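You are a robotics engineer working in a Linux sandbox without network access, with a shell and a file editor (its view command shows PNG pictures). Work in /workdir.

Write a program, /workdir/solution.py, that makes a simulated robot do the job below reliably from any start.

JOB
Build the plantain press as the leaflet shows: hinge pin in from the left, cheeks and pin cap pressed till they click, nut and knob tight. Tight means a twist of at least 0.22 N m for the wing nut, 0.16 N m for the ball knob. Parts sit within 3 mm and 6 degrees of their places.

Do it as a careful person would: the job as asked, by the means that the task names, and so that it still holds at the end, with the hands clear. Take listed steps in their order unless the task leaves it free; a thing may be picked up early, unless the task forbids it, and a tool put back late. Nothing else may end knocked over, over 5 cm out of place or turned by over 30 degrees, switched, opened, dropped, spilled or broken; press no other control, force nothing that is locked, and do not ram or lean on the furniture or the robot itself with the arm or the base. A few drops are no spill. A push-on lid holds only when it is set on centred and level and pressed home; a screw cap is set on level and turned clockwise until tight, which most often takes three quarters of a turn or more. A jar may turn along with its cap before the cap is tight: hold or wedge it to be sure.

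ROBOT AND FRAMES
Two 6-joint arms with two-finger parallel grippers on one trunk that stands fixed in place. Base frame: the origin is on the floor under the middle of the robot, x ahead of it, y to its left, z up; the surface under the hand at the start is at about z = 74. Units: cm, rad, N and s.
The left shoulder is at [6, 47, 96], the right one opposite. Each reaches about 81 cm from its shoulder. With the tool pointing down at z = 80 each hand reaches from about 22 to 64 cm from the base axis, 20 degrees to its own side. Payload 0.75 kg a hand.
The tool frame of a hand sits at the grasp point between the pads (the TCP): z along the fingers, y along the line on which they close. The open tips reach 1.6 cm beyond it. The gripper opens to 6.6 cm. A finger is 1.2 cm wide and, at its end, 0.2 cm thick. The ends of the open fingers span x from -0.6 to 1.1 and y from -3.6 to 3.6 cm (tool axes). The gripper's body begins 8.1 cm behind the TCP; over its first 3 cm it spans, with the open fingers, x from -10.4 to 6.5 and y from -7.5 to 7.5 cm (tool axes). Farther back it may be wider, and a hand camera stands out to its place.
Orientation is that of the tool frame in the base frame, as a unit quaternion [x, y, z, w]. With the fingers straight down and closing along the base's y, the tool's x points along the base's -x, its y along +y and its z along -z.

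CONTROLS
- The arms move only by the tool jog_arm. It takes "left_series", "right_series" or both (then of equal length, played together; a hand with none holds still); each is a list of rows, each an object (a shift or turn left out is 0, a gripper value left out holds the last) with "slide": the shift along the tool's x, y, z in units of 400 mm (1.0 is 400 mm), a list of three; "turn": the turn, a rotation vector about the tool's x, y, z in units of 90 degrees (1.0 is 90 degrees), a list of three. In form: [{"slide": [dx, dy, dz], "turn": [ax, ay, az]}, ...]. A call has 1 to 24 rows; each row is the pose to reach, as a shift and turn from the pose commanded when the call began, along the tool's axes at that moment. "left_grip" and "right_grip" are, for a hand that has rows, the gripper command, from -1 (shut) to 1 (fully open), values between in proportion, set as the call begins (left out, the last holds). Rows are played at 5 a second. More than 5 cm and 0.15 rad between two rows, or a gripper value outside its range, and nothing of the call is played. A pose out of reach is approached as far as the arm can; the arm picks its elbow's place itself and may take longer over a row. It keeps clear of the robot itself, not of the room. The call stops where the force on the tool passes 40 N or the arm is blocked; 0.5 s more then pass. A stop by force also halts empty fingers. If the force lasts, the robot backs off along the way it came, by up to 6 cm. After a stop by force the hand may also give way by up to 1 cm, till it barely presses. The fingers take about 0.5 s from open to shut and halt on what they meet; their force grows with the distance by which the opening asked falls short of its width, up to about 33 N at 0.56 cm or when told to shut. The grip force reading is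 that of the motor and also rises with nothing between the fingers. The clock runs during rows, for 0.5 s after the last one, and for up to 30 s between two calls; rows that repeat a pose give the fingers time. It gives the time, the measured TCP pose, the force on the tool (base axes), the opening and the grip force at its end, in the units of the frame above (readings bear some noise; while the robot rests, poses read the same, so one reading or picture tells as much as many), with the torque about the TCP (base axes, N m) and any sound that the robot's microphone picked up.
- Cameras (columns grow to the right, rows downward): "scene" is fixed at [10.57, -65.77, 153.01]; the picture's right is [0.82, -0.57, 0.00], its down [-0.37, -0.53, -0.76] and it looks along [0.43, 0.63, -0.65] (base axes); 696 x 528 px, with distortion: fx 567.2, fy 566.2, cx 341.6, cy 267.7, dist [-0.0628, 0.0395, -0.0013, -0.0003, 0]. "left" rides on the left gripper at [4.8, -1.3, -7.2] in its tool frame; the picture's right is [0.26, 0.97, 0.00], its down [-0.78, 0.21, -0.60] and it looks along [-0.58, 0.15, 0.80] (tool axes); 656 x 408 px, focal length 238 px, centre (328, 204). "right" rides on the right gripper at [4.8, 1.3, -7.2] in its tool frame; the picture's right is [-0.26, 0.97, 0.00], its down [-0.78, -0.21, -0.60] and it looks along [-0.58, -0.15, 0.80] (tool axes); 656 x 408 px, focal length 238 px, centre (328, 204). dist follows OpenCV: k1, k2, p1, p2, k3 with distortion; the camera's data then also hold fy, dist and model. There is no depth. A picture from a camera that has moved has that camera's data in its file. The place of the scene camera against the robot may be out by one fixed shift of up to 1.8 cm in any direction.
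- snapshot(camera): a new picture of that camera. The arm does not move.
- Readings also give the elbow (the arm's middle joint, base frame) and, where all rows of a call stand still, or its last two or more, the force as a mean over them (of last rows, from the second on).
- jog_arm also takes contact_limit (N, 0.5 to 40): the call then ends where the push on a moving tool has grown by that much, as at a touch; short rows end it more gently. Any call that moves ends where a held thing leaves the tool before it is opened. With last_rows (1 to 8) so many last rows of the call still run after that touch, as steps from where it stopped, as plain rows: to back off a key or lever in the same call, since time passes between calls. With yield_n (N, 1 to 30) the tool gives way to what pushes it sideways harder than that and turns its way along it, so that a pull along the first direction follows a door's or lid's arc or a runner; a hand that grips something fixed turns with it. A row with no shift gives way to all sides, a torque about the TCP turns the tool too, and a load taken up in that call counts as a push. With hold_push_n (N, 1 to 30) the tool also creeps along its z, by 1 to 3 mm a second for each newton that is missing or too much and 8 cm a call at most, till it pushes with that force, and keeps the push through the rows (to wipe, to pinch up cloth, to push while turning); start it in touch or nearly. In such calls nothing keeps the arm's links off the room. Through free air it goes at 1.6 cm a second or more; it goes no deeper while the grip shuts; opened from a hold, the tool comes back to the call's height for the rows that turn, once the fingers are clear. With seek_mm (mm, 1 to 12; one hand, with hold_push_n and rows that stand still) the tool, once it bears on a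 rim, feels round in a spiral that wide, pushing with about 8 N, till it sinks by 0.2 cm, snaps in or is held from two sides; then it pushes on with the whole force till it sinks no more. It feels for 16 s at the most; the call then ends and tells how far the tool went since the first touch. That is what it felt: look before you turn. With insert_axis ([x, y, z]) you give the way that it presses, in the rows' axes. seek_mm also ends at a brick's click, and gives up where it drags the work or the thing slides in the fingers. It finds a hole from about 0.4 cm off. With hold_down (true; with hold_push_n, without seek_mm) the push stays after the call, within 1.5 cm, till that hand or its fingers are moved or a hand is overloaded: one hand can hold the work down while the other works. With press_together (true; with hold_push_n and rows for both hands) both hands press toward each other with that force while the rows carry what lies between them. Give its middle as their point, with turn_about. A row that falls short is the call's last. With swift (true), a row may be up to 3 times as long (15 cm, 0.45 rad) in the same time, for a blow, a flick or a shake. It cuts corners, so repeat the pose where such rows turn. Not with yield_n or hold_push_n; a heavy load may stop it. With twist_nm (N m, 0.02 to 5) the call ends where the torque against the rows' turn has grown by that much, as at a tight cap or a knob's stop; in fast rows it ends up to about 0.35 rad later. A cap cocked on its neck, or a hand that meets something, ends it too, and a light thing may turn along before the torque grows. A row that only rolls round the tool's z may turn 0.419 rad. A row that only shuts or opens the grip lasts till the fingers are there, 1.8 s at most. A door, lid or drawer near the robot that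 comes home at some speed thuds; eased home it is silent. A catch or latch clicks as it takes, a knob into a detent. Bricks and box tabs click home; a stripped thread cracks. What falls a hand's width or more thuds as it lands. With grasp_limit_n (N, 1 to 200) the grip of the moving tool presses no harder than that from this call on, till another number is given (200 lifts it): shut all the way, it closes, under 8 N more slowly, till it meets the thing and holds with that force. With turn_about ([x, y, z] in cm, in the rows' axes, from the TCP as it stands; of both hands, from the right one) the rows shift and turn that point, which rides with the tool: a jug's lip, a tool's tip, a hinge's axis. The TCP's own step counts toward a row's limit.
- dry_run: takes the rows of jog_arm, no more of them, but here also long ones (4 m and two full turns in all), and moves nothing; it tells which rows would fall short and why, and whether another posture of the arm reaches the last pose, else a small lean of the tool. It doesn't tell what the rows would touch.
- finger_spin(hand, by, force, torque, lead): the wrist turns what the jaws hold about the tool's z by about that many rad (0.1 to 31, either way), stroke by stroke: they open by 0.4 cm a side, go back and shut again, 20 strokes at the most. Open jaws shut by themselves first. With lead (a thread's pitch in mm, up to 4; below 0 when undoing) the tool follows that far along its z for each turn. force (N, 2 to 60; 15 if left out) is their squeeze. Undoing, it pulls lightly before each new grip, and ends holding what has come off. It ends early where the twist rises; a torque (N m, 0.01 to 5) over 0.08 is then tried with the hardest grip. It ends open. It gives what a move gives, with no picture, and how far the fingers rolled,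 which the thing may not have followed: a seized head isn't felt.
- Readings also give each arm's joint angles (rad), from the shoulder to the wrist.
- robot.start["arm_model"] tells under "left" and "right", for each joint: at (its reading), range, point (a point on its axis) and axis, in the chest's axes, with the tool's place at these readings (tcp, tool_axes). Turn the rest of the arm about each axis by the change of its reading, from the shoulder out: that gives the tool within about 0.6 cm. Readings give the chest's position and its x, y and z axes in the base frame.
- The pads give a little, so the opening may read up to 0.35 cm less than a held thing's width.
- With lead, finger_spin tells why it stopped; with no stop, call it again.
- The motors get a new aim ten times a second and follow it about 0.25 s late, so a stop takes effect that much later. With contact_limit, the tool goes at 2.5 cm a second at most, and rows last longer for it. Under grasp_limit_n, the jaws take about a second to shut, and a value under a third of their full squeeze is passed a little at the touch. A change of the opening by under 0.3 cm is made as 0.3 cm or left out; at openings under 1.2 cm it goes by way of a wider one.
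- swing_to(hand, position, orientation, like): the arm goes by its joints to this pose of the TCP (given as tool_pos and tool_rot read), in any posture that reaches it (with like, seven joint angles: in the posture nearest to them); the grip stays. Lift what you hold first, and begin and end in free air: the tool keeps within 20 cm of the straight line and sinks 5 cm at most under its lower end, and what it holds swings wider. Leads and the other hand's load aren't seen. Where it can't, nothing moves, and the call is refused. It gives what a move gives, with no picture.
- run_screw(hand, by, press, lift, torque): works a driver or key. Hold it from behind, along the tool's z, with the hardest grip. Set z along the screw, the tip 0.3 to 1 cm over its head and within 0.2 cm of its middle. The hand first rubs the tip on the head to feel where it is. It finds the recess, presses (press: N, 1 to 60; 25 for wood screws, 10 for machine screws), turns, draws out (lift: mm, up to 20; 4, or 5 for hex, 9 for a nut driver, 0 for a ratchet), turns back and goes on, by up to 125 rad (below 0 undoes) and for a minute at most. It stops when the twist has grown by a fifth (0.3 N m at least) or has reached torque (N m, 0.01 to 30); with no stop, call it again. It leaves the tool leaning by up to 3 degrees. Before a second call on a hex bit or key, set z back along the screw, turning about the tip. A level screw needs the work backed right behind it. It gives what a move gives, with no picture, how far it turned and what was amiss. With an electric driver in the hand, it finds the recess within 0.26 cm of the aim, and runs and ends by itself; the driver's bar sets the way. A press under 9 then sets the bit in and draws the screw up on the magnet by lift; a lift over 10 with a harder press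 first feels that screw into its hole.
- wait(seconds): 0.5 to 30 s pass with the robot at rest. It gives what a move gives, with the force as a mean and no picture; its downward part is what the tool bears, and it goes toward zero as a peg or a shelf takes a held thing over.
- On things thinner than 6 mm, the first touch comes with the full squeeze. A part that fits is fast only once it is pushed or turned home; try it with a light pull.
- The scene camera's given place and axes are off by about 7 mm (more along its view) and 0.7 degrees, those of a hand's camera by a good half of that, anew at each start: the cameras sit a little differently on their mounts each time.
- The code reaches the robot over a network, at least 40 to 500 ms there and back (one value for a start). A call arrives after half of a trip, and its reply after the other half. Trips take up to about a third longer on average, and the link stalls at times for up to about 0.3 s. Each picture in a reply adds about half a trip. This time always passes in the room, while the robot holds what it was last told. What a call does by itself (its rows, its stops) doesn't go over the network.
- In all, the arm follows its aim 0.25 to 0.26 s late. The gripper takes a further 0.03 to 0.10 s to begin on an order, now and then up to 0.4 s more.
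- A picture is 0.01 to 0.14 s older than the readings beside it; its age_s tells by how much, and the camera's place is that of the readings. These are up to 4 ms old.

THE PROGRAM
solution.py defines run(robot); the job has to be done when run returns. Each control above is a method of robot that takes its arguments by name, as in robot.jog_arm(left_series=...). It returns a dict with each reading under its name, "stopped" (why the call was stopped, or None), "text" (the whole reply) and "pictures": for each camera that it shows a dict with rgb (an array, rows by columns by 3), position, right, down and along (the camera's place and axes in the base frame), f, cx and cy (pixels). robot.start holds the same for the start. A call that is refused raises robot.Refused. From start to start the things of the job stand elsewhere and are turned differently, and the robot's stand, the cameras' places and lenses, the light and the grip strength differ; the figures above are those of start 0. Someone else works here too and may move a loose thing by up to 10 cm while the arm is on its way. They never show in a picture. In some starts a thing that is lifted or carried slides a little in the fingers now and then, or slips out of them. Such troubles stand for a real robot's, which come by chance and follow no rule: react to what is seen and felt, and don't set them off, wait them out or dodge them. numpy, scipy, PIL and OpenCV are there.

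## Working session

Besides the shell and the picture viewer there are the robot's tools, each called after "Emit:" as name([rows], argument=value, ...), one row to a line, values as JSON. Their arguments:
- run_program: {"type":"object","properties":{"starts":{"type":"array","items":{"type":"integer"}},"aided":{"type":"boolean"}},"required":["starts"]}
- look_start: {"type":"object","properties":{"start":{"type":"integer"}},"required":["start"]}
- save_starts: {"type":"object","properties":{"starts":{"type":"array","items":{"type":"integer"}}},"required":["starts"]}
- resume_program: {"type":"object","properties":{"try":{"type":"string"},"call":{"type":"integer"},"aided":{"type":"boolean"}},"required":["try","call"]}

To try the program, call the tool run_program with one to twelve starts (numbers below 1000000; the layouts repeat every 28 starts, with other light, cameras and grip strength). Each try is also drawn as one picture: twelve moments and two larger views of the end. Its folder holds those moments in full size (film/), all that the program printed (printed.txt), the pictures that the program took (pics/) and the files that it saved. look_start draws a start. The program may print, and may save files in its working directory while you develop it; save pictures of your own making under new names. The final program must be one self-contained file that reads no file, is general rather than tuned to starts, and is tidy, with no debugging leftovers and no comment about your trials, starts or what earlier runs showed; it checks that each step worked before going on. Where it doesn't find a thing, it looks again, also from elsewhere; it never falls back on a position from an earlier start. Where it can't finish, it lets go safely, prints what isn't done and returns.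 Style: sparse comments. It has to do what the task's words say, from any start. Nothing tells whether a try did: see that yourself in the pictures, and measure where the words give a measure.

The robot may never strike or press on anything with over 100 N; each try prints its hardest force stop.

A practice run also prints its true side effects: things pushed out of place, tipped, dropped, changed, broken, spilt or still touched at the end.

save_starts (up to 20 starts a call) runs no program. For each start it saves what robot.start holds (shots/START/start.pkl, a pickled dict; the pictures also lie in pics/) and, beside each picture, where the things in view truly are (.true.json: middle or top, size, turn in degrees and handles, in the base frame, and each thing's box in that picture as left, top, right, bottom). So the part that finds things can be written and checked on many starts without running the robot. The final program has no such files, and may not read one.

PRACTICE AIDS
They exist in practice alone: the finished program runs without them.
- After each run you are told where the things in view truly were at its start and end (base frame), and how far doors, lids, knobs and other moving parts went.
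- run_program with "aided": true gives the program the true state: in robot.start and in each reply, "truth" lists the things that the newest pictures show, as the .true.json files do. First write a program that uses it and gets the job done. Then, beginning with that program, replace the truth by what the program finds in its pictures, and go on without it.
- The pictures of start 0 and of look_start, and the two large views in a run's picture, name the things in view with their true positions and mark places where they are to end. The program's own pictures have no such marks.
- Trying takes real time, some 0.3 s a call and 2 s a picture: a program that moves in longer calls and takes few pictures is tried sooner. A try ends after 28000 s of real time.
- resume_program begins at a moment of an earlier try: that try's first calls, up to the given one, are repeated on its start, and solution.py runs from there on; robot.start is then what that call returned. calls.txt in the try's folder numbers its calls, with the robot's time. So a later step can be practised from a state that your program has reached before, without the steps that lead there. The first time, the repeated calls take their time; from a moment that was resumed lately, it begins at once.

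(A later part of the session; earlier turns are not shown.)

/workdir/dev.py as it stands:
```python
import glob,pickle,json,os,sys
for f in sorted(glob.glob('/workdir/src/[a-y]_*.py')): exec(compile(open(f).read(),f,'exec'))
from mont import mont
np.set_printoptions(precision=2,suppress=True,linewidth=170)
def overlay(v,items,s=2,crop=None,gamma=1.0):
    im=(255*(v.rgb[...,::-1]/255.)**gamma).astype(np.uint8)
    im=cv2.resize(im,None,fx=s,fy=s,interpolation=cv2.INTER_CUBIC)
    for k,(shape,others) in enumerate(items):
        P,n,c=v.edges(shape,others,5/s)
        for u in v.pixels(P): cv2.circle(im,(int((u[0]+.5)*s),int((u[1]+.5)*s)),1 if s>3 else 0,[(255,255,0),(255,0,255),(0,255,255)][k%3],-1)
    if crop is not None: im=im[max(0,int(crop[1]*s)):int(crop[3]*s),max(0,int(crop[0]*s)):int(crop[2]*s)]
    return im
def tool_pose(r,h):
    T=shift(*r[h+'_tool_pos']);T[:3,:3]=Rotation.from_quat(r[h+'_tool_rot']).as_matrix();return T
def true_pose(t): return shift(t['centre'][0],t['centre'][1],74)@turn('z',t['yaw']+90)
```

```bash
cd /workdir; cat src/e_scene.py src/f_plan.py
```

```text
class Scene:
    """Where things are. A Kalman filter holds both arms' offsets and the places of the base and the boards."""

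    def __init__(self, robot):
        self.robot = robot
        self.left, self.right = Arm(robot, 'left'), Arm(robot, 'right')
        self.state = np.zeros(18 + 3 * len(HOLDERS))
        self.left.fix, self.right.fix = self.state[:9], self.state[9:18]
        arm = np.r_[np.radians([1.2, 0.7, 0.7, 3.5, 2.5, 2.5]), 0.4, 0.4, 0.3]
        self.doubt = np.diag(np.r_[arm, arm, np.ones(3 * len(HOLDERS))] ** 2)
        self.found = set()
        self.sits = {part: (board, shift(*place)) for part, (board, place, _) in PARTS.items()}

    def other(self, arm):
        return self.left if arm is self.right else self.right

    def slots(self, holder):
        return 18 + 3 * HOLDERS.index(holder) + np.arange(3)

    def pose(self, holder):
        return flat(*self.state[self.slots(holder)])

    def unsure(self, holder, length, degrees):
        i = self.slots(holder)
        self.doubt[i, i] += np.array([length, length, degrees]) ** 2

    def shape(self, holder, without=None):
        parts = [SHAPES[p].at(T) for p, (on, T) in self.sits.items() if on == holder and p != without]
        return sum(parts, SHAPES[holder])

    def snap(self, arm):
        picture = self.robot.snapshot(camera=arm.side)['pictures'][arm.side]
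        return View(picture, arm.grey)

    def things(self, without=None):
        return sum((self.shape(h, without).at(self.pose(h)) for h in self.found if h != without), Shape())

    def surroundings(self, arm, without=None):
        """What the hand's camera should see, in its own frame."""
        near, other = fingers(arm.width), self.other(arm)
        if norm((other.pose - arm.pose)[:3, 3]) < 25:
            near += fingers(other.width).at(inv(arm.pose) @ other.pose)
        if arm.held not in (None, without):
            near += SHAPES[arm.held].at(arm.in_hand)
        return near.at(inv(arm.mount)) + self.things(without).at(inv(arm.pose @ arm.mount))

    def calibrate(self, arm):
        """Finds the camera's place on the hand from the outline of the fingers."""
        given, fits = inv(arm.mount), []
        for opening in (2.5, 4.5, 3.5, 5.5, 3.0, 4.0):
            arm.grip(opening)
            view = self.snap(arm)
            view.grey = arm.grey = table_tone(view.rgb)
            blades, knuckles, roots = (fingers(arm.width, (piece,)) for piece in range(3))
            tries = []
            for depth in np.arange(-1.5, 1.6, 0.5):
                pose = view.fit(blades, given @ shift(z=depth), spreads((0.5, 0.5, 0.05), 0.2), Shape(), 32)[0]
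                tries.append(view.fit(blades + knuckles, given, spreads(0.6, 0.3), roots.at(pose), 16, pose))
            pose = max(tries, key=lambda t: t[1])[0]
            pose, share, _ = view.fit(blades + knuckles, given, spreads(0.6, 0.3), roots.at(pose), 6, pose)
            note('calibrate', share, dg(inv(given) @ pose))
            for other in fits:
                if share > 0.9 - 0.05 * len(fits) and norm(untwist(inv(other) @ pose)[:3]) < 0.08:
                    arm.mount = inv(between(other, pose, 0.5))
                    return
            fits.append(pose)
        raise Trouble(f'the {arm.side} camera does not show its fingers clearly')

    def match(self, arm, view, holder, place, extra, reach):
        """Fits a holder that is expected at place. Returns the share of its edges found, its pose in the
        camera's frame and a function that enters the result in the filter."""
        slots = np.r_[np.arange(9) + 9 * (arm is self.right), self.slots(holder)]

        def predict(v):
            return inv(arm.true_pose(arm.q, v[:9]) @ twist(v[12:]) @ arm.mount) @ flat(*v[9:12])

        values = np.r_[arm.fix, place, np.zeros(6)]
        prior = predict(values)
        slopes = np.stack([untwist(inv(prior) @ predict(values + 1e-4 * e)) / 1e-4 for e in np.eye(18)], 1)
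        H = np.zeros((6, len(self.state)))
        H[:, slots] = slopes[:, :12]
        doubt = self.doubt.copy()
        doubt[slots[9:], slots[9:]] += np.array([extra[0], extra[0], extra[1]]) ** 2
        spread = H @ doubt @ H.T + slopes[:, 12:] @ spreads(0.08, 0.3) @ slopes[:, 12:].T
        pose, share, left = view.fit(self.shape(holder), prior, spread, self.surroundings(arm, holder), reach)

        def accept():
            gain = doubt @ H.T @ inv(spread)
            self.state[slots[9:]] = place
            self.state += gain @ untwist(inv(prior) @ pose)
            self.doubt = doubt - gain @ (spread - left) @ gain.T
            self.found.add(holder)
            return arm.pose @ arm.mount @ pose

        return share, pose, accept

    def search(self, arm, view, holder):
        shape, tries = self.shape(holder), []
        yaws, turns = (range(-90, 90, 4), (0,)) if holder == 'base' else (range(-45, 45, 4), (0, 90, 180, 270))
        for x, y, yaw in view.candidates(arm.pose @ arm.mount, shape, fingers(arm.width).at(inv(arm.mount)), yaws, 3):
            for more in turns:
                share, _, accept = self.match(arm, view, holder, (x, y, yaw + more), (3, 6), 16)
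                tries.append((share - 0.02 * (more > 0), accept))
        share, accept = max(tries, key=lambda t: t[0], default=(0, None))
        return accept() if share > 0.65 else None

    def look(self, arm, holder, view=None):
        """The holder's pose as this hand sees it now, or None."""
        view = view or self.snap(arm)
        if holder in self.found:
            for extra, reach in (((0.1, 0.4), 10), ((1.0, 4), 30)):
                share, _, accept = self.match(arm, view, holder, self.state[self.slots(holder)].copy(), extra, reach)
                if share > 0.6:
                    return accept()
        return self.search(arm, view, holder)


    def sight(self, arm, view, part, prior, spread, reach=8):
        """Fits one part near the pose prior. Returns its pose and the share of its edges found."""
        camera = arm.pose @ arm.mount
        pose, share, _ = view.fit(SHAPES[part], inv(camera) @ prior, spread, self.surroundings(arm, part), reach, step=2)
        return camera @ pose, share


PINCH = np.array([0.33, 0.0, 1.2])
FINGERTIP = np.array([0.34, 0.0, 1.52])
FRONT_CORNER = np.array([-0.6, 0.0, 1.6])
DOWNWARD = np.array([0.0, 0.0, -1.0])
REACH = 59.3
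SAFE_HEIGHT = TABLE + 19


def outline(shape, count=5):
    ends = np.concatenate([s[1] for s in shape.solids])
    return np.concatenate([ends[:, 0] + s * (ends[:, 1] - ends[:, 0]) for s in np.linspace(0, 1, count)])


def gripper(arm, width):
    """Points on the outside of the hand, in the tool's frame."""
    body = box((-3, 3), 15, (-11, -8.1), 'black') + box((-10.4, 3), 5, (-18, -8.6), 'black')
    camera = box(3.2, 3.2, (-2.8, 0.1), 'black').at(arm.mount)
    return np.r_[outline(fingers(width, (0,)), 8), outline(fingers(width, (2,)) + camera, 3), outline(body)]


def distance(points, shape):
    """Roughly how far the points stay from the shape, 3 cm at most."""
    return min([(points @ s[0][:, :3].T + s[0][:, 3]).max(1).min() for s in shape.solids] + [3.0])


def pulled_in(arm, goal):
    toward = (arm.points[1] - carry(goal, [0, 0, -20])) * [1, 1, 0]
    while arm.stretch(goal) > REACH - 0.5:
        goal = shift(*0.3 * toward / norm(toward)) @ goal
    return goal


def within_reach(arm, poses):
    return next((T for T in poses if arm.stretch(shift(z=2) @ T) < REACH - 0.7), poses[-1])


def raised(arm, pose):
    return pulled_in(arm, shift(z=max(SAFE_HEIGHT - pose[2, 3], 0)) @ pose)


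def strain(arm, goal, points, obstacles):
    """How awkward it is to come down to this pose and to leave it upward."""
    stretch = max(arm.stretch(goal), arm.stretch(shift(z=3.5) @ goal))
    if stretch > REACH:
        return 100 + stretch
    points = carry(goal, points)
    room = min(distance(np.r_[points, points + [0, 0, 2], points + [0, 0, 5]], obstacles),
               points[:, 2].min() - TABLE + 0.5)
    outward = goal[:2, 3] - arm.points[1, :2]
    aside = np.degrees(abs(np.angle(complex(*-goal[:2, 0]) / complex(*outward))))
    return (0.25 * max(stretch - 55, 0) ** 2 + 6 * max(1.2 - room, 0) ** 2 + 30 * max(0.2 - room, 0)
            + (aside / 70) ** 2 + max(aside - 160, 0))


def grip_pose(point, yaw=0.0, tilt=0.0, roll=0.0):
    return shift(*point) @ turn('z', yaw) @ turn('x', roll) @ hand(0, 0, 0, 0, tilt) @ shift(*-PINCH)
```

```bash
cd /workdir; cat src/g_job.py
```

```text
def spins(axis, angles):
    return [turn(axis, a) for a in angles]


AS_IS, ROUND = [np.eye(4)], spins('z', range(-100, 101, 20))
PITCH = 0.125
SWIVELS = (0, 5, -5, 11, -11, 19, -19)
FOOT, PIN_END = (0, 0, 0), (0, -7.9, 0)
# Part: hand, point to pinch, width there, heading of the hand, turns that leave it alike, the way it goes in,
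# and the rims on that way: how far from the seat each is met, and by which point of the part.
Handling = namedtuple('Handling', 'side point width yaw turns way rims')
HANDLING = {
    'right cheek': Handling('left', (0, 0, 5.0), 1.4, 0, AS_IS, DOWNWARD, [(1.5, FOOT)]),
    'left cheek': Handling('left', (0, 0, 5.0), 1.4, 0, AS_IS, DOWNWARD, [(1.5, FOOT)]),
    'cup': Handling('left', (0, 0, 1.5), 5.8, 0, ROUND, DOWNWARD, [(0.6, FOOT)]),
    'stop': Handling('left', (0, 0, 2.9), 2.2, 0, ROUND, DOWNWARD, [(1.3, FOOT)]),
    'punch': Handling('left', (0, 0, 3.75), 1.2, 0, spins('z', (0, -90)), DOWNWARD, [(1.4, FOOT)]),
    'lever': Handling('left', (-0.3, 0, 0.8), 3.6, 0, AS_IS, DOWNWARD, [(4.3, FOOT), (3.0, (7.5, 0, 0)), (1.8, FOOT)]),
    'pin': Handling('left', (0, 0.8, -0.1), 1.8, -90, spins('y', range(-30, 31, 10)), (0, -1, 0),
                    [(7.9, PIN_END), (6.4, FOOT), (2.7, FOOT)]),
    'cap': Handling('right', (0, -0.9, 0.17), 2.0, 90, spins('y', range(-30, 31, 10)), (0, 1, 0), [(1.1, FOOT)]),
    'washer': Handling('right', (0, 0, 0.25), 2.7, 0, ROUND, DOWNWARD, [(2.0, FOOT)]),
    'nut': Handling('right', (0, 0, 0.85), 1.7, 90, spins('z', (0, 180)), DOWNWARD, [(1.5, FOOT)]),
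    'knob': Handling('right', (0, 0, 2.75), 3.7, 0, ROUND, DOWNWARD, [(1.6, FOOT)]),
}


def footprint_gap(place, others):
    base = np.c_[outline(box(24, 12, (0.5, 0.6), 'green'), 13)[:, :2], np.full(13 * 12, 0.5)]
    return distance(carry(flat(*place), base), others)


class Job(Scene):
    def park(self, arm):
        s = 1 if arm is self.left else -1
        arm.move(raised(arm, arm.pose), hand(34, 38 * s, 98, -15 * s))

    def travel(self, arm, goal):
        if norm((goal - arm.pose)[:2, 3]) < 4 and angle(inv(goal) @ arm.pose) < 15:
            arm.move(goal)
        else:
            arm.move(raised(arm, arm.pose), raised(arm, goal), goal)

    def see(self, arm, holder, view=None):
        pose = self.look(arm, holder, view)
        if pose is None:
            raise Trouble(f'the {holder} is not to be seen')
        return pose

    def survey(self):
        for arm, s, board in ((self.right, -1, 'lever board'), (self.left, 1, 'press board')):
            arm.take_over()
            arm.move(hand(40, s * 30, 98, -s * 10, -5))
            self.calibrate(arm)
            arm.grip(FULL_OPENING)
            arm.move(hand(50, s * 27, 100, -s * 15, 5))
            note(board, dg(self.look(arm, board)))
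            if arm is self.right:
                self.park(arm)
        note(dg(self.look(self.left, 'base')))

    def next_drag(self, goal_x):
        """The next short shift of the base between the boards, toward where both hands reach it."""
        x, y, yaw = self.state[self.slots('base')]
        boards = sum((box(25, 24, (-9, 9), 'oak').at(self.pose(b)) for b in HOLDERS[1:]), Shape())
        dx = max(goal_x - x, -5.0)

        def cost(dy):
            gaps = [footprint_gap((x + s * dx, y + dy, yaw), boards) for s in (1, 1.7)]
            return sum(max(2.0 - g, 0) ** 2 for g in gaps) + 0.5 * abs(y + dy - 6) + 0.1 * dy ** 2

        return np.array([dx, min(np.linspace(-0.4, 0.4, 9) * dx, key=cost), 0])

    def draw_base_near(self):
        """Hooks the shut fingers into the round recess and pulls."""
        arm, tip = self.left, np.array([0.6, 0, 1.55])

        def hook(place):
            lean = shift(*place) @ turn('x', -15)
            return within_reach(arm, [lean @ hand(0, 0, 0, 0, tilt) @ shift(*-tip) for tilt in range(-6, 42, 2)])

        def recess(height, x=0.0):
            return carry(base, [1, 0, height]) + [x, 0, 0]

        base = self.pose('base')
        goal_x = TRUNK_FRONT + 5.5 - carry(turn('z', heading(base)), SHAPES['base'].corners())[:, 0].min()
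        arm.grip(0)
        self.travel(arm, pulled_in(arm, hook(recess(12))))
        for height in (5.5, 3.2, 1.3):
            base = self.see(arm, 'base')
            arm.move(hook(recess(height, -0.9)), pace=0.8, free=height > 3)
        for _ in range(30):
            base = self.see(arm, 'base')
            step = self.next_drag(goal_x)
            note(dg(base)[[0, 1, 5]], step, carry(inv(base) @ arm.pose, tip))
            if step[0] > -1.0 or carry(inv(base) @ arm.pose, tip)[2] > 2.4:
                break
            along = step / norm(step)
            free, wall, end = (arm.joints(hook(recess(1.35) + s), arm.q) for s in (0.6 * along, 1.5 * along, 1.7 * along + step))
            pull = along * min(17, 6.2 / norm(arm.forward(wall)[1][:3] @ (arm.leaning(wall, along) - arm.leaning(wall, 0 * along))))
            stroke = [(0, 0.4), (0, 0.8)] + [(s, 1) for s in np.linspace(0, 1, 15)] + [(1, 1), (1, 0.6), (0.9, 0.2)]
            arm.play([arm.leaning(free, 4 * DOWNWARD)] * 3
                     + [arm.leaning(wall + s * (end - wall), k * pull + DOWNWARD) for s, k in stroke])
            self.state[self.slots('base')[:2]] = (carry(arm.pose, tip) - 1.3 * along - base[:3, 0])[:2]
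            self.unsure('base', 0.7, 2)
        arm.move(shift(x=0.6) @ arm.pose, shift(0.6, 0, 10) @ arm.pose, pace=1.5, free=False)
        note(dg(self.see(arm, 'base')))

    def seat_of(self, part):
        if part in HOSTS:
            host, point = HOSTS[part]
            return shift(*carry(self.sits[host][1], point))
        return shift(*PARTS[part][2])

    def place_of(self, part):
        return self.pose('base') @ self.seat_of(part)

    def best_turn(self, arm, part, pose, grip, width, turns):
        """The turn of a round or square part with which the hand comes at it most easily, and its strain."""
        points, obstacles = gripper(arm, width), self.things(part)
        obstacles += box((0, TRUNK_FRONT), 60, (TABLE, TABLE + 9), 'black')
        near = carry(pose, [0, 0, 0])
        obstacles.solids = [s for s in obstacles.solids if (s[0] @ np.r_[near, 1]).max() < 16]
        return min(((strain(arm, pose @ T @ grip, points, obstacles), T) for T in turns), key=lambda t: t[0])

    def plan_grip(self, arm, part, pose, place, turns):
        how, options = HANDLING[part], []
        for tilt in range({'pin': 16, 'cap': 16}.get(part, 0), 45, 4):
            grip = grip_pose(how.point, how.yaw, tilt)
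            first, T = self.best_turn(arm, part, pose, grip, min(how.width + 1.6, FULL_OPENING), how.turns)
            second, _ = self.best_turn(arm, part, place, grip, how.width + 0.8, turns)
            options.append((first + second + (tilt / 30) ** 2, T @ grip, tilt, first, second))
        best = min(options, key=lambda t: t[0])
        note('grip', part, *best[2:], dg(best[1]))
        return best[1]

    def find(self, arm, part, view=None):
        """Looks at the part where it last sat."""
        holder, seat = self.sits[part]
        view = view or self.snap(arm)
        under = self.see(arm, holder, view)
        pose, share = self.sight(arm, view, part, under @ seat, spreads((0.1, 0.1, 0.04), (0.4, 0.4, 1.5)))
        note('find', part, share, dg(inv(under @ shift(*PARTS[part][2 if holder == 'base' else 1])) @ pose))
        if share > 0.5:
            self.sits[part] = holder, inv(under) @ pose
        return pose

    def check_hold(self, arm, view, swivels=SWIVELS):
        """Measures where the part sits in the fingers. The pads square it up, but it may slide or swivel between them."""
        gripped, fits = shift(*-PINCH) @ arm.gripped, []
        slip = untwist(shift(*-PINCH) @ arm.in_hand @ inv(gripped)) * [1, 0, 1, 0, 1, 0]
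        for swivel in swivels:
            held = turn('y', swivel) @ twist(slip) @ gripped
            give = moved_spread(spreads((0.1, 0.06, 0.1), (1, 1.8, 1)), held)
            pose, share = self.sight(arm, view, arm.held, arm.pose @ shift(*PINCH) @ held, give, 10)
            fits.append((share - 0.05 * (swivel != 0) - 0.002 * abs(swivel), pose))
            if fits[-1][0] > 0.92:
                break
        share, pose = max(fits, key=lambda t: t[0])
        note('hold', share, len(fits), arm.width, dg(shift(*-PINCH) @ inv(arm.pose) @ pose @ inv(gripped)))
        if share > 0.6:
            arm.in_hand = inv(arm.pose) @ pose

    def pick(self, arm, part, place, turns):
        how = HANDLING[part]
        self.clear_way(arm)
        holder, seat = self.sits[part]
        pose = self.pose(holder) @ seat
        grip = self.plan_grip(arm, part, pose, place, turns)
        top = SHAPES[part].corners()[:, 2].max() - how.point[2] + 1.0
        arm.grip(min(how.width + 1.6, FULL_OPENING), 1)
        self.travel(arm, pulled_in(arm, shift(z=top + 4) @ pose @ grip))
        arm.move(pulled_in(arm, shift(z=top + 0.4) @ self.find(arm, part) @ grip), pace=1.2)
        pose = self.find(arm, part)
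        arm.move(pulled_in(arm, shift(z=top) @ pose @ grip), pose @ grip, pace=0.8)
        arm.settle(pose @ grip, PINCH, DOWNWARD, 0.09)
        note('at grip', dg(inv(pose @ grip) @ arm.pose))
        arm.grip(0, 5)
        arm.held, arm.in_hand, arm.gripped = part, inv(arm.pose) @ pose, inv(grip)
        del self.sits[part]
        note('width', arm.width)
        arm.move(shift(z=1.0) @ arm.pose, shift(z=2.5) @ arm.pose, pulled_in(arm, shift(z=6) @ arm.pose), pace=0.7, free=False)
        self.check_hold(arm, self.snap(arm))

    def aim_part(self, arm, turned, afresh=False, entered=False):
        """Looks at the held part and the base; returns the tool's pose that puts the part in its seat."""
        view = self.snap(arm)
        self.check_hold(arm, view, (0,) if entered else SWIVELS)
        if afresh and arm.held in HOSTS:
            self.find(arm, HOSTS[arm.held][0], view)
        return self.see(arm, 'base', view) @ self.seat_of(arm.held) @ turned @ inv(arm.in_hand)

    def clear_way(self, arm):
        other = self.other(arm)
        if abs(other.pose[1, 3]) < 33 and not other.busy:
            self.park(other)

    def pass_over(self, part, seat):
        """The right hand lays a part on the press, where the left one reaches it."""
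        arm, how = self.right, HANDLING[part]
        turns = how.turns if part == 'lever' else ROUND
        self.pick(arm, part, self.pose('base') @ seat, turns)
        seat = seat @ self.best_turn(arm, part, self.pose('base') @ seat, inv(arm.in_hand), how.width + 0.8, turns)[1]
        self.travel(arm, pulled_in(arm, shift(z=9) @ self.pose('base') @ seat @ inv(arm.in_hand)))
        for height in (4.5, 1.0, -0.1):
            view = self.snap(arm)
            self.check_hold(arm, view)
            self.look(arm, 'base', view)
            arm.move(shift(z=height) @ self.pose('base') @ seat @ inv(arm.in_hand), pace=0.7, free=height > 0)
        self.let_go(arm)

    def insert(self, part, short=0.0):
        """Carries the held part over and feeds it in, up to a distance short of its seat."""
        how = HANDLING[part]
        arm = getattr(self, how.side)
        _, turned = self.best_turn(arm, part, self.place_of(part), inv(arm.in_hand), how.width + 0.8,
                              ROUND if part == 'nut' else how.turns)
        way, upright = self.pose('base')[:3, :3] @ how.way, how.way is DOWNWARD

        def back(distance):
            return shift(*-distance * way) @ goal

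        def tip():
            return carry(arm.in_hand, point)

        def to_go():
            return (carry(goal, tip()) - carry(arm.pose, tip())) @ way

        def err():
            return dg(inv(goal @ arm.in_hand @ shift(*point)) @ arm.pose @ arm.in_hand @ shift(*point))

        goal, first = self.place_of(part) @ turned @ inv(arm.in_hand), how.rims[0][0]
        self.travel(arm, pulled_in(arm, shift(z=2) @ back(first + 2.5)))
        goal = self.aim_part(arm, turned, True)
        arm.move(back(first + 1.5), pace=0.8)
        goal = self.aim_part(arm, turned, True)
        for rim, point in how.rims:
            inside = rim < first
            for attempt in range(8):
                # Downward, the shoulder alone makes the last move, for joints that stick don't keep in step.
                slant = arm.swings(tip())[:, 1] if upright else way
                stroke, slant = np.eye(6)[1] / (slant @ way), slant / (slant @ way)
                arm.move(shift(*-0.25 * slant) @ back(rim + 0.05), pace=0.4, free=not (inside or attempt))
                goal = self.aim_part(arm, turned, entered=inside)
                arm.settle(shift(*-0.25 * slant) @ back(rim), tip(), slant, 0.05 if upright else 0.08)
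                note('over', rim, err(), 'at rim', err()[:3] + (goal @ arm.in_hand)[:3, :3].T @ slant * (to_go() - rim))
                if upright:
                    arm.creep(stroke * (to_go() - rim + 0.45))
                else:
                    arm.move(back(rim - 0.5), pace=0.2, free=False)
                goal = self.aim_part(arm, turned, entered=inside)
                note('probe', err(), arm.force)
                if to_go() > rim - 0.17:
                    arm.stir(tip(), carry(goal, tip()), way, 2 + inside, 0.3)
                    goal = self.aim_part(arm, turned, entered=inside)
                    note('stir', err(), arm.force)
                if to_go() < rim - 0.17:
                    break
                arm.move(shift(*-0.5 * way) @ arm.pose, pace=0.4, free=False)
                goal = self.aim_part(arm, turned, entered=inside)
            else:
                raise Trouble(f'the {part} does not go in')
        arm.move(back(short - 0.1), pace=0.3, free=False)
        goal = self.aim_part(arm, turned, entered=True)
        note('down', err(), arm.force)
        return arm

    def let_go(self, arm):
        part, pose = arm.held, arm.pose @ arm.in_hand
        arm.grip(min(arm.width + 1.0, FULL_OPENING))
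        arm.held, self.sits[part] = None, ('base', inv(self.pose('base')) @ pose)
        note('let go', dg(self.sits[part][1]))
        clear = carry(pose, SHAPES[part].corners())[:, 2].max() - carry(arm.pose, FINGERTIP)[2]
        arm.move(pulled_in(arm, shift(z=clear + 1.5) @ arm.pose), pace=0.8)
        self.find(arm, part)

    def fetch(self, part):
        how = HANDLING[part]
        self.pick(getattr(self, how.side), part, self.place_of(part), ROUND if part == 'nut' else how.turns)

    def press_cheek(self, part):
        arm = self.left
        arm.grip(0)
        top = self.see(arm, 'base') @ shift(*PARTS[part][2]) @ shift(z=8.0)
        top = within_reach(arm, [top @ hand(0, 0, 0, 0, tilt) @ shift(*-FINGERTIP) for tilt in range(0, 40, 2)])
        arm.move(shift(z=0.5) @ top, pace=0.5)
        arm.settle(shift(z=0.5) @ top, FINGERTIP, DOWNWARD, 0.1)
        arm.move(top, pace=0.2, free=False)
        q = arm.q
        for force in range(16, 70, 8):
            if 'snap' in arm.heard or arm.play([arm.leaning(q, k * force * DOWNWARD) for k in (0.8, 0.9, 1, 1)]):
                break
            note('press', force, arm.force, dg(inv(top) @ arm.pose))
        arm.move(shift(z=2) @ top, pace=1.0)

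    def touch(self, arm, point, yaw, gap):
        """Brings the front corner of the shut fingers level to a point of the base; the part may stand out by gap."""
        def pose(distance):
            return base @ shift(*point) @ turn('z', yaw) @ hand(-distance, 0, -0.1, 0, 45) @ shift(*-FRONT_CORNER)

        base = self.pose('base')
        way = base[:3, :3] @ turn('z', yaw)[:3, 0]
        arm.grip(0)
        arm.move(shift(z=3) @ pose(gap + 1.6), pose(gap + 0.8), pace=1.2)
        base = self.see(arm, 'base')
        arm.settle(pose(gap + 0.35), FRONT_CORNER, way, 0.1)
        arm.move(pose(0), pace=0.25, free=False)
        arm.play([arm.leaning(arm.q, force * way) for force in (2, 4, 5, 5, 3, 2)])
        note('touch', arm.force, carry(inv(self.see(arm, 'base')) @ arm.pose, FRONT_CORNER))
        return way

    def squeeze(self, leans):
        """Both arms lean at once; leans holds each one's joint aims."""
        poses = [[arm.forward(q)[0] for q in aims] for arm, aims in leans.items()]
        reply = self.robot.jog_arm(**{arm.side + '_series': arm.rows(rows) for arm, rows in zip(leans, poses)})
        return any([arm.after(reply, rows[-1]) for arm, rows in zip(leans, poses)])

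    def screw_down(self, part, torque):
        """Spins a part that sits on its stud, half a turn to each grip, and tightens it to this torque."""
        arm, how = self.left, HANDLING[part]
        self.clear_way(arm)
        wide = 5.4
        grip = shift(z=how.point[2] - 0.1) @ hand(0, 0, 0, how.yaw) @ shift(z=-PINCH[2])
        pose = self.pose('base') @ self.sits[part][1]
        grip = self.best_turn(arm, part, pose, grip, wide, how.turns)[1] @ grip
        arm.grip(wide, 1)
        self.travel(arm, shift(z=7) @ pose @ grip)
        for height in (3, 0):
            pose = self.find(arm, part)
            seat = self.pose('base') @ self.seat_of(part) @ turn('z', heading(self.sits[part][1]))
            above = (pose - seat)[2, 3]
            arm.move(shift(z=above + height) @ seat @ grip, pace=0.8)
        arm.settle(shift(z=above) @ seat @ grip, (0, 0, PINCH[2]), DOWNWARD, 0.09)
        note('above', above, dg(inv(seat @ grip) @ arm.pose))
        arm.grip(0)
        lead = np.eye(6)[1] * arm.slack[1, 1]
        arm.roll(arm.leaning(arm.q, 3 * DOWNWARD) + lead, min(180, np.degrees(arm.q[5] - arm.limits[5, 0]) - 5), 3)
        above = (arm.pose - seat @ grip)[2, 3]
        note('above', above, arm.force, arm.moment, arm.width)
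        top, down = arm.q, arm.joints(shift(z=-above) @ arm.pose, arm.q) - arm.q
        drags = []
        for stroke in range(1, 25):
            aim = top + arm.slack[:, 0] + np.clip(down / 3e-3, -1, 1) * arm.slack[:, 1] + down * min(stroke * PITCH / 2 / above, 1)
            arm.roll(aim, -180, 2, **arm.opening(wide))
            stopped = arm.roll(aim + np.pi * np.eye(6)[5], 180, 4, twist_nm=0.12, **arm.opening(0))
            note('stroke', (arm.pose - seat @ grip)[2, 3], carry(inv(seat) @ arm.pose, (0, 0, 1.2))[:2], arm.moment[2], arm.width)
            if stopped:
                break
            drags.append(arm.moment[2])
        checkpoint(self, 'spun ' + part)
        for _ in range(12):
            missing = torque + np.median(drags) - arm.moment[2]
            note('tighten', missing, arm.moment[2], np.degrees(arm.q[5]))
            if missing < 0:
                break
            poses = [arm.aim @ turn('z', np.clip(50 * missing, 3, 8))] * 4
            arm.after(self.robot.jog_arm(left_series=arm.rows(poses)), poses[-1])
        arm.play([arm.q + arm.slack[:, 0]] * 2)
        arm.grip(wide)
        arm.move(shift(z=4) @ arm.pose, pace=1.2)
        self.sits[part] = 'base', inv(self.pose('base')) @ arm.pose @ shift(z=4) @ inv(grip)
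        self.sits[part] = 'base', self.seat_of(part) @ turn('z', heading(self.sits[part][1]))
        self.find(arm, part)
```

```bash
cd /workdir; cat dbg.py m2.py m3.py m4.py
```

```text
# ---- development hooks ----
import pickle, time, traceback, base64, zlib
np.set_printoptions(precision=2, suppress=True, linewidth=170)
FITS, CLOCK, NSNAP, LOG = [], [0, 0], [0], []
_fit, _snap, _play = View.fit, Scene.snap, Arm.play
def fit_(self, shape, prior, spread, others, reach, start=None, step=4):
    r = _fit(self, shape, prior, spread, others, reach, start, step)
    if shape.solids[0][3] != 'finger':
        self.fits.append((shape.solids, prior, spread, others.solids, reach, r[0], r[1]))
        self.fits[:] = self.fits[-6:]
    return r
def snap_(self, arm):
    v = _snap(self, arm); v.fits = []
    FITS.append(dict(call=CLOCK[0], side=arm.side, rgb=v.rgb, grey=v.grey, fits=v.fits, mount=arm.mount, width=arm.width, pose=arm.pose, held=arm.held))
    return v
def play_(self, aims, **o):
    q = self.q.copy(); r = _play(self, aims, **o)
    LOG.append(dict(side=self.side, call=CLOCK[0], clock=CLOCK[1], q0=q, aims=np.array(aims), q=self.q.copy(), held=self.held, o=o, stopped=r, raw={k:v for k,v in self.robot.last.items() if k.startswith(self.side)}, force=self.force, moment=self.moment, J=self.forward(self.q)[1], slack=self.slack.copy()))
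    return r
View.fit, Scene.snap, Arm.play = fit_, snap_, play_
QUIET = ['hold', 'calibrate']
SHOWN = []
def note(*a):
    line = ' '.join([f'[{CLOCK[0]} {CLOCK[1]:.0f}s v{len(FITS)-1}]'] + [str(round(float(x), 2) if isinstance(x, (float, np.floating)) else x) for x in a])
    open('notes.txt', 'a').write(line + '\n')
    if not (a and isinstance(a[0], str) and a[0] in QUIET): print(line, flush=True)
def dg(T):
    if T is None: return None
    v = untwist(T); return np.r_[v[:3], np.degrees(v[3:])]
class Spy:
    def __init__(s, r): s.r = r; s.start = r.start; s.Refused = r.Refused; s.last = r.start
    def __getattr__(s, n):
        def f(**k):
            out = getattr(s.r, n)(**k); CLOCK[0] += 1; CLOCK[1] = out.get('clock', CLOCK[1])
            if 'clock' in out: s.last = out
            extra = [l for l in out['text'].split('\n') if l and not l.startswith(('clock', 'left_', 'right_', 'chest', 'left joints', 'right joints', 'taken', 'stops so far'))]
            if extra: note('ROBOT', n, [l.replace('; the commanded pose is now the measured one','')[:230] for l in extra])
            return out
        return f
def checkpoint(S, name):
    d = {k: v for k, v in S.__dict__.items() if k not in ('robot', 'left', 'right')}
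    arms = [{k: v for k, v in a.__dict__.items() if k != 'robot'} for a in (S.left, S.right)]
    pickle.dump((CLOCK[0], d, arms), open(f'ck_{name.replace(" ", "_")}.pkl', 'wb')); note('checkpoint', name)
def restore(robot, cls):
    CLOCK[0], d, arms = pickle.loads(zlib.decompress(base64.b64decode(CHECKPOINT)))
    S = cls.__new__(cls); S.__dict__.update(d); S.robot = robot
    S.left, S.right = Arm.__new__(Arm), Arm.__new__(Arm)
    for a, d in zip((S.left, S.right), arms): a.__dict__.update(d); a.robot = robot
    S.left.fix, S.right.fix = S.state[:9], S.state[9:18]
    return S
def dump():
    for f in FITS: f['rgb'] = cv2.imencode('.png', f['rgb'])[1] if f['rgb'].ndim == 3 else f['rgb']
    pickle.dump(FITS, open('fits.pkl', 'wb')); pickle.dump(LOG, open('log.pkl', 'wb'))
def run(robot):
    try: main(Spy(robot))
    except Exception: traceback.print_exc(file=__import__('sys').stdout)
    finally: dump()
def main(robot):
    S=Job(robot);S.survey()
    S.draw_base_near();checkpoint(S,'drag')
    for p in ('right cheek','left cheek','cup','stop','punch','lever'):
        S.left.heard=''
        if p=='lever':S.pass_over(p,shift(-10.2,4.8,2.45)@turn('z',90));checkpoint(S,'relay')
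        S.fetch(p);checkpoint(S,'got '+p);arm=S.insert(p,.2*('cheek' in p));S.let_go(arm)
        if 'cheek' in p:S.press_cheek(p)
        checkpoint(S,p)
def main(robot):
    S=restore(robot,Job);p='pin';S.left.busy=S.right.busy=False
    for k in ('right cheek','left cheek','cup','stop'): S.sits[k]='base',shift(*PARTS[k][2])
    for k in ('punch','lever'): S.sits[k][1][2,3]=PARTS[k][2][2]
    S.fetch(p);checkpoint(S,'got '+p);arm=S.insert(p,.3)
    S.let_go(arm)
    way=S.touch(arm,(8.5,4.5,7.0),-90,.5)
    S.sits['pin']='base',shift(*PARTS['pin'][2]);arm.busy=True;arm.heard=''
    checkpoint(S,p)
    p='cap'
    S.fetch(p);checkpoint(S,'got '+p);arm=S.insert(p,.4);checkpoint(S,'cap on')
    S.let_go(arm)
    S.touch(arm,(8.5,-5.55,7.0),90,.3)
    L,R=S.left,S.right;q=L.q,R.q;R.heard='';last=2
    checkpoint(S,'both')
    for force in range(9,46,3):
        fs=np.r_[np.linspace(last,force,4)[1:],force];last=force
        st=S.squeeze({L:[L.leaning(q[0],f*way) for f in fs],R:[R.leaning(q[1],-f*way) for f in fs]})
        note(force,L.force,R.force,*[(a.forward(a.q)[0]-a.forward(k)[0])[:3,3] for a,k in zip((L,R),q)],*[norm((a.aim-a.forward(a.q)[0])[:3,3]) for a in (L,R)])
        if st: break
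    if not st:
        fs=np.linspace(force,0,10)
        S.squeeze({L:[L.leaning(q[0],f*way) for f in fs],R:[R.leaning(q[1],-f*way) for f in fs]})
    for a,s in ((R,1),(L,-1)):
        a.move(shift(*s*1.5*way)@a.pose,shift(*s*2*way)@shift(z=4)@a.pose,pace=1,free=False)
        S.find(a,'cap' if a is R else 'pin')
    L.busy=False
    checkpoint(S,'cap')
def main(robot):
    S=restore(robot,Job);S.sits['cap']='base',shift(*PARTS['cap'][2])
    for p,t in (('nut',.37),('knob',.28)):
        S.fetch(p);checkpoint(S,'got '+p);arm=S.insert(p,.9);S.let_go(arm);checkpoint(S,p+' on')
        S.screw_down(p,t);checkpoint(S,p)
    S.park(S.left)
```

View /workdir/v/leaf.png

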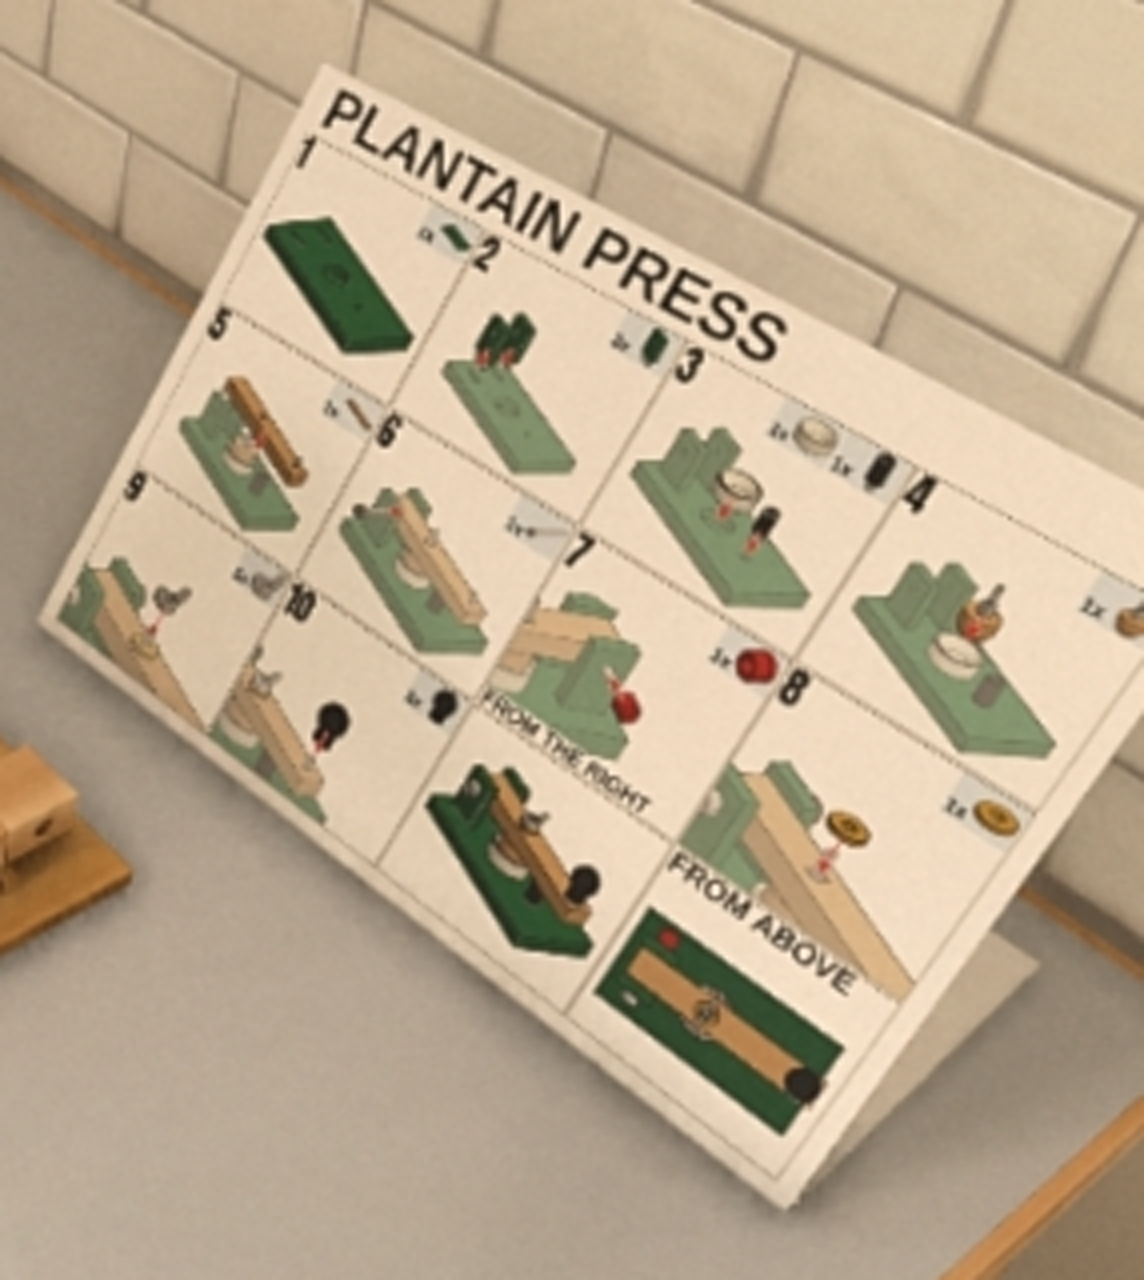

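```bash
cd /workdir; ls runs | tail -30; ls runs/044*; cat runs/044*/notes.txt | cut -c1-220; cat show.py
```

```text
017_start0
018_start0
019_start0
020_start0
021_start0
022_start0
023_start0
024_start0
025_start0
026_start0
026_start3
027_start3
028_start0
028_start7
029_start0
030_start0
031_start0
032_start0
033_start0
034_start0
035_start0
036_start0
037_start0
038_start0
039_start0
040_start0
041_start0
042_start0
043_start0
044_start0
calls.txt
ck_got_nut.pkl
ck_nut_on.pkl
ck_spun_nut.pkl
film
film.png
fits.pkl
log.pkl
notes.txt
pics
printed.txt
solution.py
[393 0s v-1] grip nut 32 3.63 4.97 [  -0.     -0.36    2.04 -109.16  109.16   31.3 ]
[396 704s v0] find nut 0.72 [ 0.01 -0.03 -0.    0.    0.   -0.25]
[398 706s v1] find nut 0.58 [ 0.01 -0.06 -0.02 -0.01  0.04 -0.3 ]
[402 714s v1] at grip [-0.01 -0.03  0.   -0.01  0.35 -0.37]
[403 716s v1] width 1.67
[405 720s v2] hold 0.7 7 1.67 [-0.07  0.    0.01 -0.24 -1.87 -0.04]
[405 720s v2] checkpoint got nut
[407 725s v3] hold 0.79 7 1.67 [-0.12 -0.02  0.13 -0.1  -2.16 -0.12]
[407 725s v3] find punch 0.76 [ -0.01  -0.03   0.    -0.17  -0.25 -89.98]
[409 728s v4] hold 0.76 7 1.67 [-0.14 -0.02  0.17 -0.19 -3.64  0.08]
[409 728s v4] find punch 0.75 [ -0.01  -0.02  -0.    -0.16  -0.19 -90.04]
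[411 731s v5] hold 0.84 7 1.67 [-0.16 -0.02  0.2  -0.24 -4.51  0.11]
[417 741s v5] over 1.5 [-0.03  0.02  1.71  0.46 -0.04  0.03] at rim [-0.04 -0.02  1.5 ]
[419 743s v6] hold 0.79 7 1.67 [-0.15 -0.02  0.21 -0.26 -5.27  0.05]
[419 743s v6] probe [-0.11 -0.01  1.06  1.11  0.26 -0.41] [-0.6 -2.2 -0.7]
[421 745s v7] hold 0.85 1 1.67 [-0.15 -0.02  0.2  -0.37 -6.07 -0.01]
[421 745s v7] down [-0.1  -0.08  0.86  0.81  0.19 -0.02] [-4.1 -6.2 -0.6]
[422 748s v7] let go [  0.89  -0.06   9.36   0.35  -0.1  -19.95]
[424 750s v8] find nut 0.69 [ -0.12  -0.12   0.75   0.33  -0.08 -20.48]
[424 750s v8] checkpoint nut on
[430 767s v9] find nut 0.86 [ -0.11  -0.01   0.74   0.28  -0.06 -20.05]
[432 770s v10] find nut 0.75 [ -0.1    0.01   0.73   0.27   0.02 -20.11]
[435 776s v10] above 0.91 [ 0.02 -0.03 -0.84  0.07  0.11  0.07]
[437 780s v10] above 0.84 [ 0.9 -0.6  3.8] [ 0.05 -0.1   0.07] 1.67
[439 786s v10] stroke 0.36 [-0.06  0.27] 0.11 1.67
[441 792s v10] stroke 0.24 [-0.14  0.26] 0.12 1.67
[443 798s v10] stroke 0.17 [-0.05  0.3 ] 0.12 1.67
[445 806s v10] stroke 0.09 [-0.12  0.31] 0.08 1.67
[447 813s v10] stroke 0.06 [0.04 0.36] 0.08 1.56
[449 819s v10] stroke -0.01 [-0.07  0.33] 0.12 1.56
[451 825s v10] stroke -0.05 [-0.03  0.37] 0.09 1.56
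[453 832s v10] stroke -0.14 [-0.05  0.38] 0.11 1.56
[455 838s v10] stroke -0.2 [-0.05  0.37] 0.06 1.56
[457 844s v10] stroke -0.23 [-0.09  0.34] 0.14 1.56
[459 850s v10] stroke -0.24 [-0.07  0.31] 0.15 1.56
[461 856s v10] stroke -0.28 [-0.01  0.37] 0.29 1.6
[463 863s v10] stroke -0.19 [0.44 1.36] 2.19 1.84
[465 868s v10] ROBOT jog_arm ['stopped in row 9 (left hand): the held thing left the tool']
[466 869s v10] stroke -0.31 [-0.07  2.44] 0.06 0.0
[466 869s v10] checkpoint spun nut
[466 869s v10] tighten 0.43 0.06 -48.34
[467 871s v10] tighten 0.36 0.13 -56.54
[468 872s v10] tighten 0.4 0.09 -64.79
[469 874s v10] tighten 0.39 0.1 -72.46
[470 876s v10] tighten 0.42 0.07 -80.65
[471 877s v10] tighten 0.43 0.06 -88.44
[472 879s v10] tighten 0.45 0.04 -96.84
[473 880s v10] tighten 0.42 0.07 -104.66
[474 882s v10] tighten 0.41 0.08 -112.87
[475 884s v10] tighten 0.39 0.1 -120.85
[476 885s v10] tighten 0.4 0.09 -128.72
[477 887s v10] tighten 0.43 0.06 -136.5
exec(open('/workdir/dev.py').read())
def load(run):
    return pickle.load(open(glob.glob(f'/workdir/runs/{run}*/fits.pkl')[-1],'rb'))
def view(f):
    v=View(dict(rgb=cv2.imdecode(f['rgb'],1),f=237.6,cx=328.,cy=204.,right=[1,0,0],down=[0,1,0],along=[0,0,1],position=[0,0,0]),f['grey']);return v
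if __name__=='__main__':
    F=load(sys.argv[1]);s=float(sys.argv[2]);crop=eval(sys.argv[3]);ims=[]
    for k in sys.argv[4:]:
        f=F[int(k)];v=view(f);last={}
        for t in f['fits']: last[len(t[0]),t[0][0][3]]=t
        im=overlay(v,[(Shape(t[0]).at(t[5]),Shape(t[3])) for t in last.values()],s,crop,.8)
        cv2.putText(im,f"{k} "+' '.join('%.2f'%t[6] for t in f['fits']),(3,14),0,.5,(0,0,255),1);ims.append(im)
    mont(ims,'/workdir/v/a.png',max(1,min(len(ims),int(1400//ims[0].shape[1]))))
```

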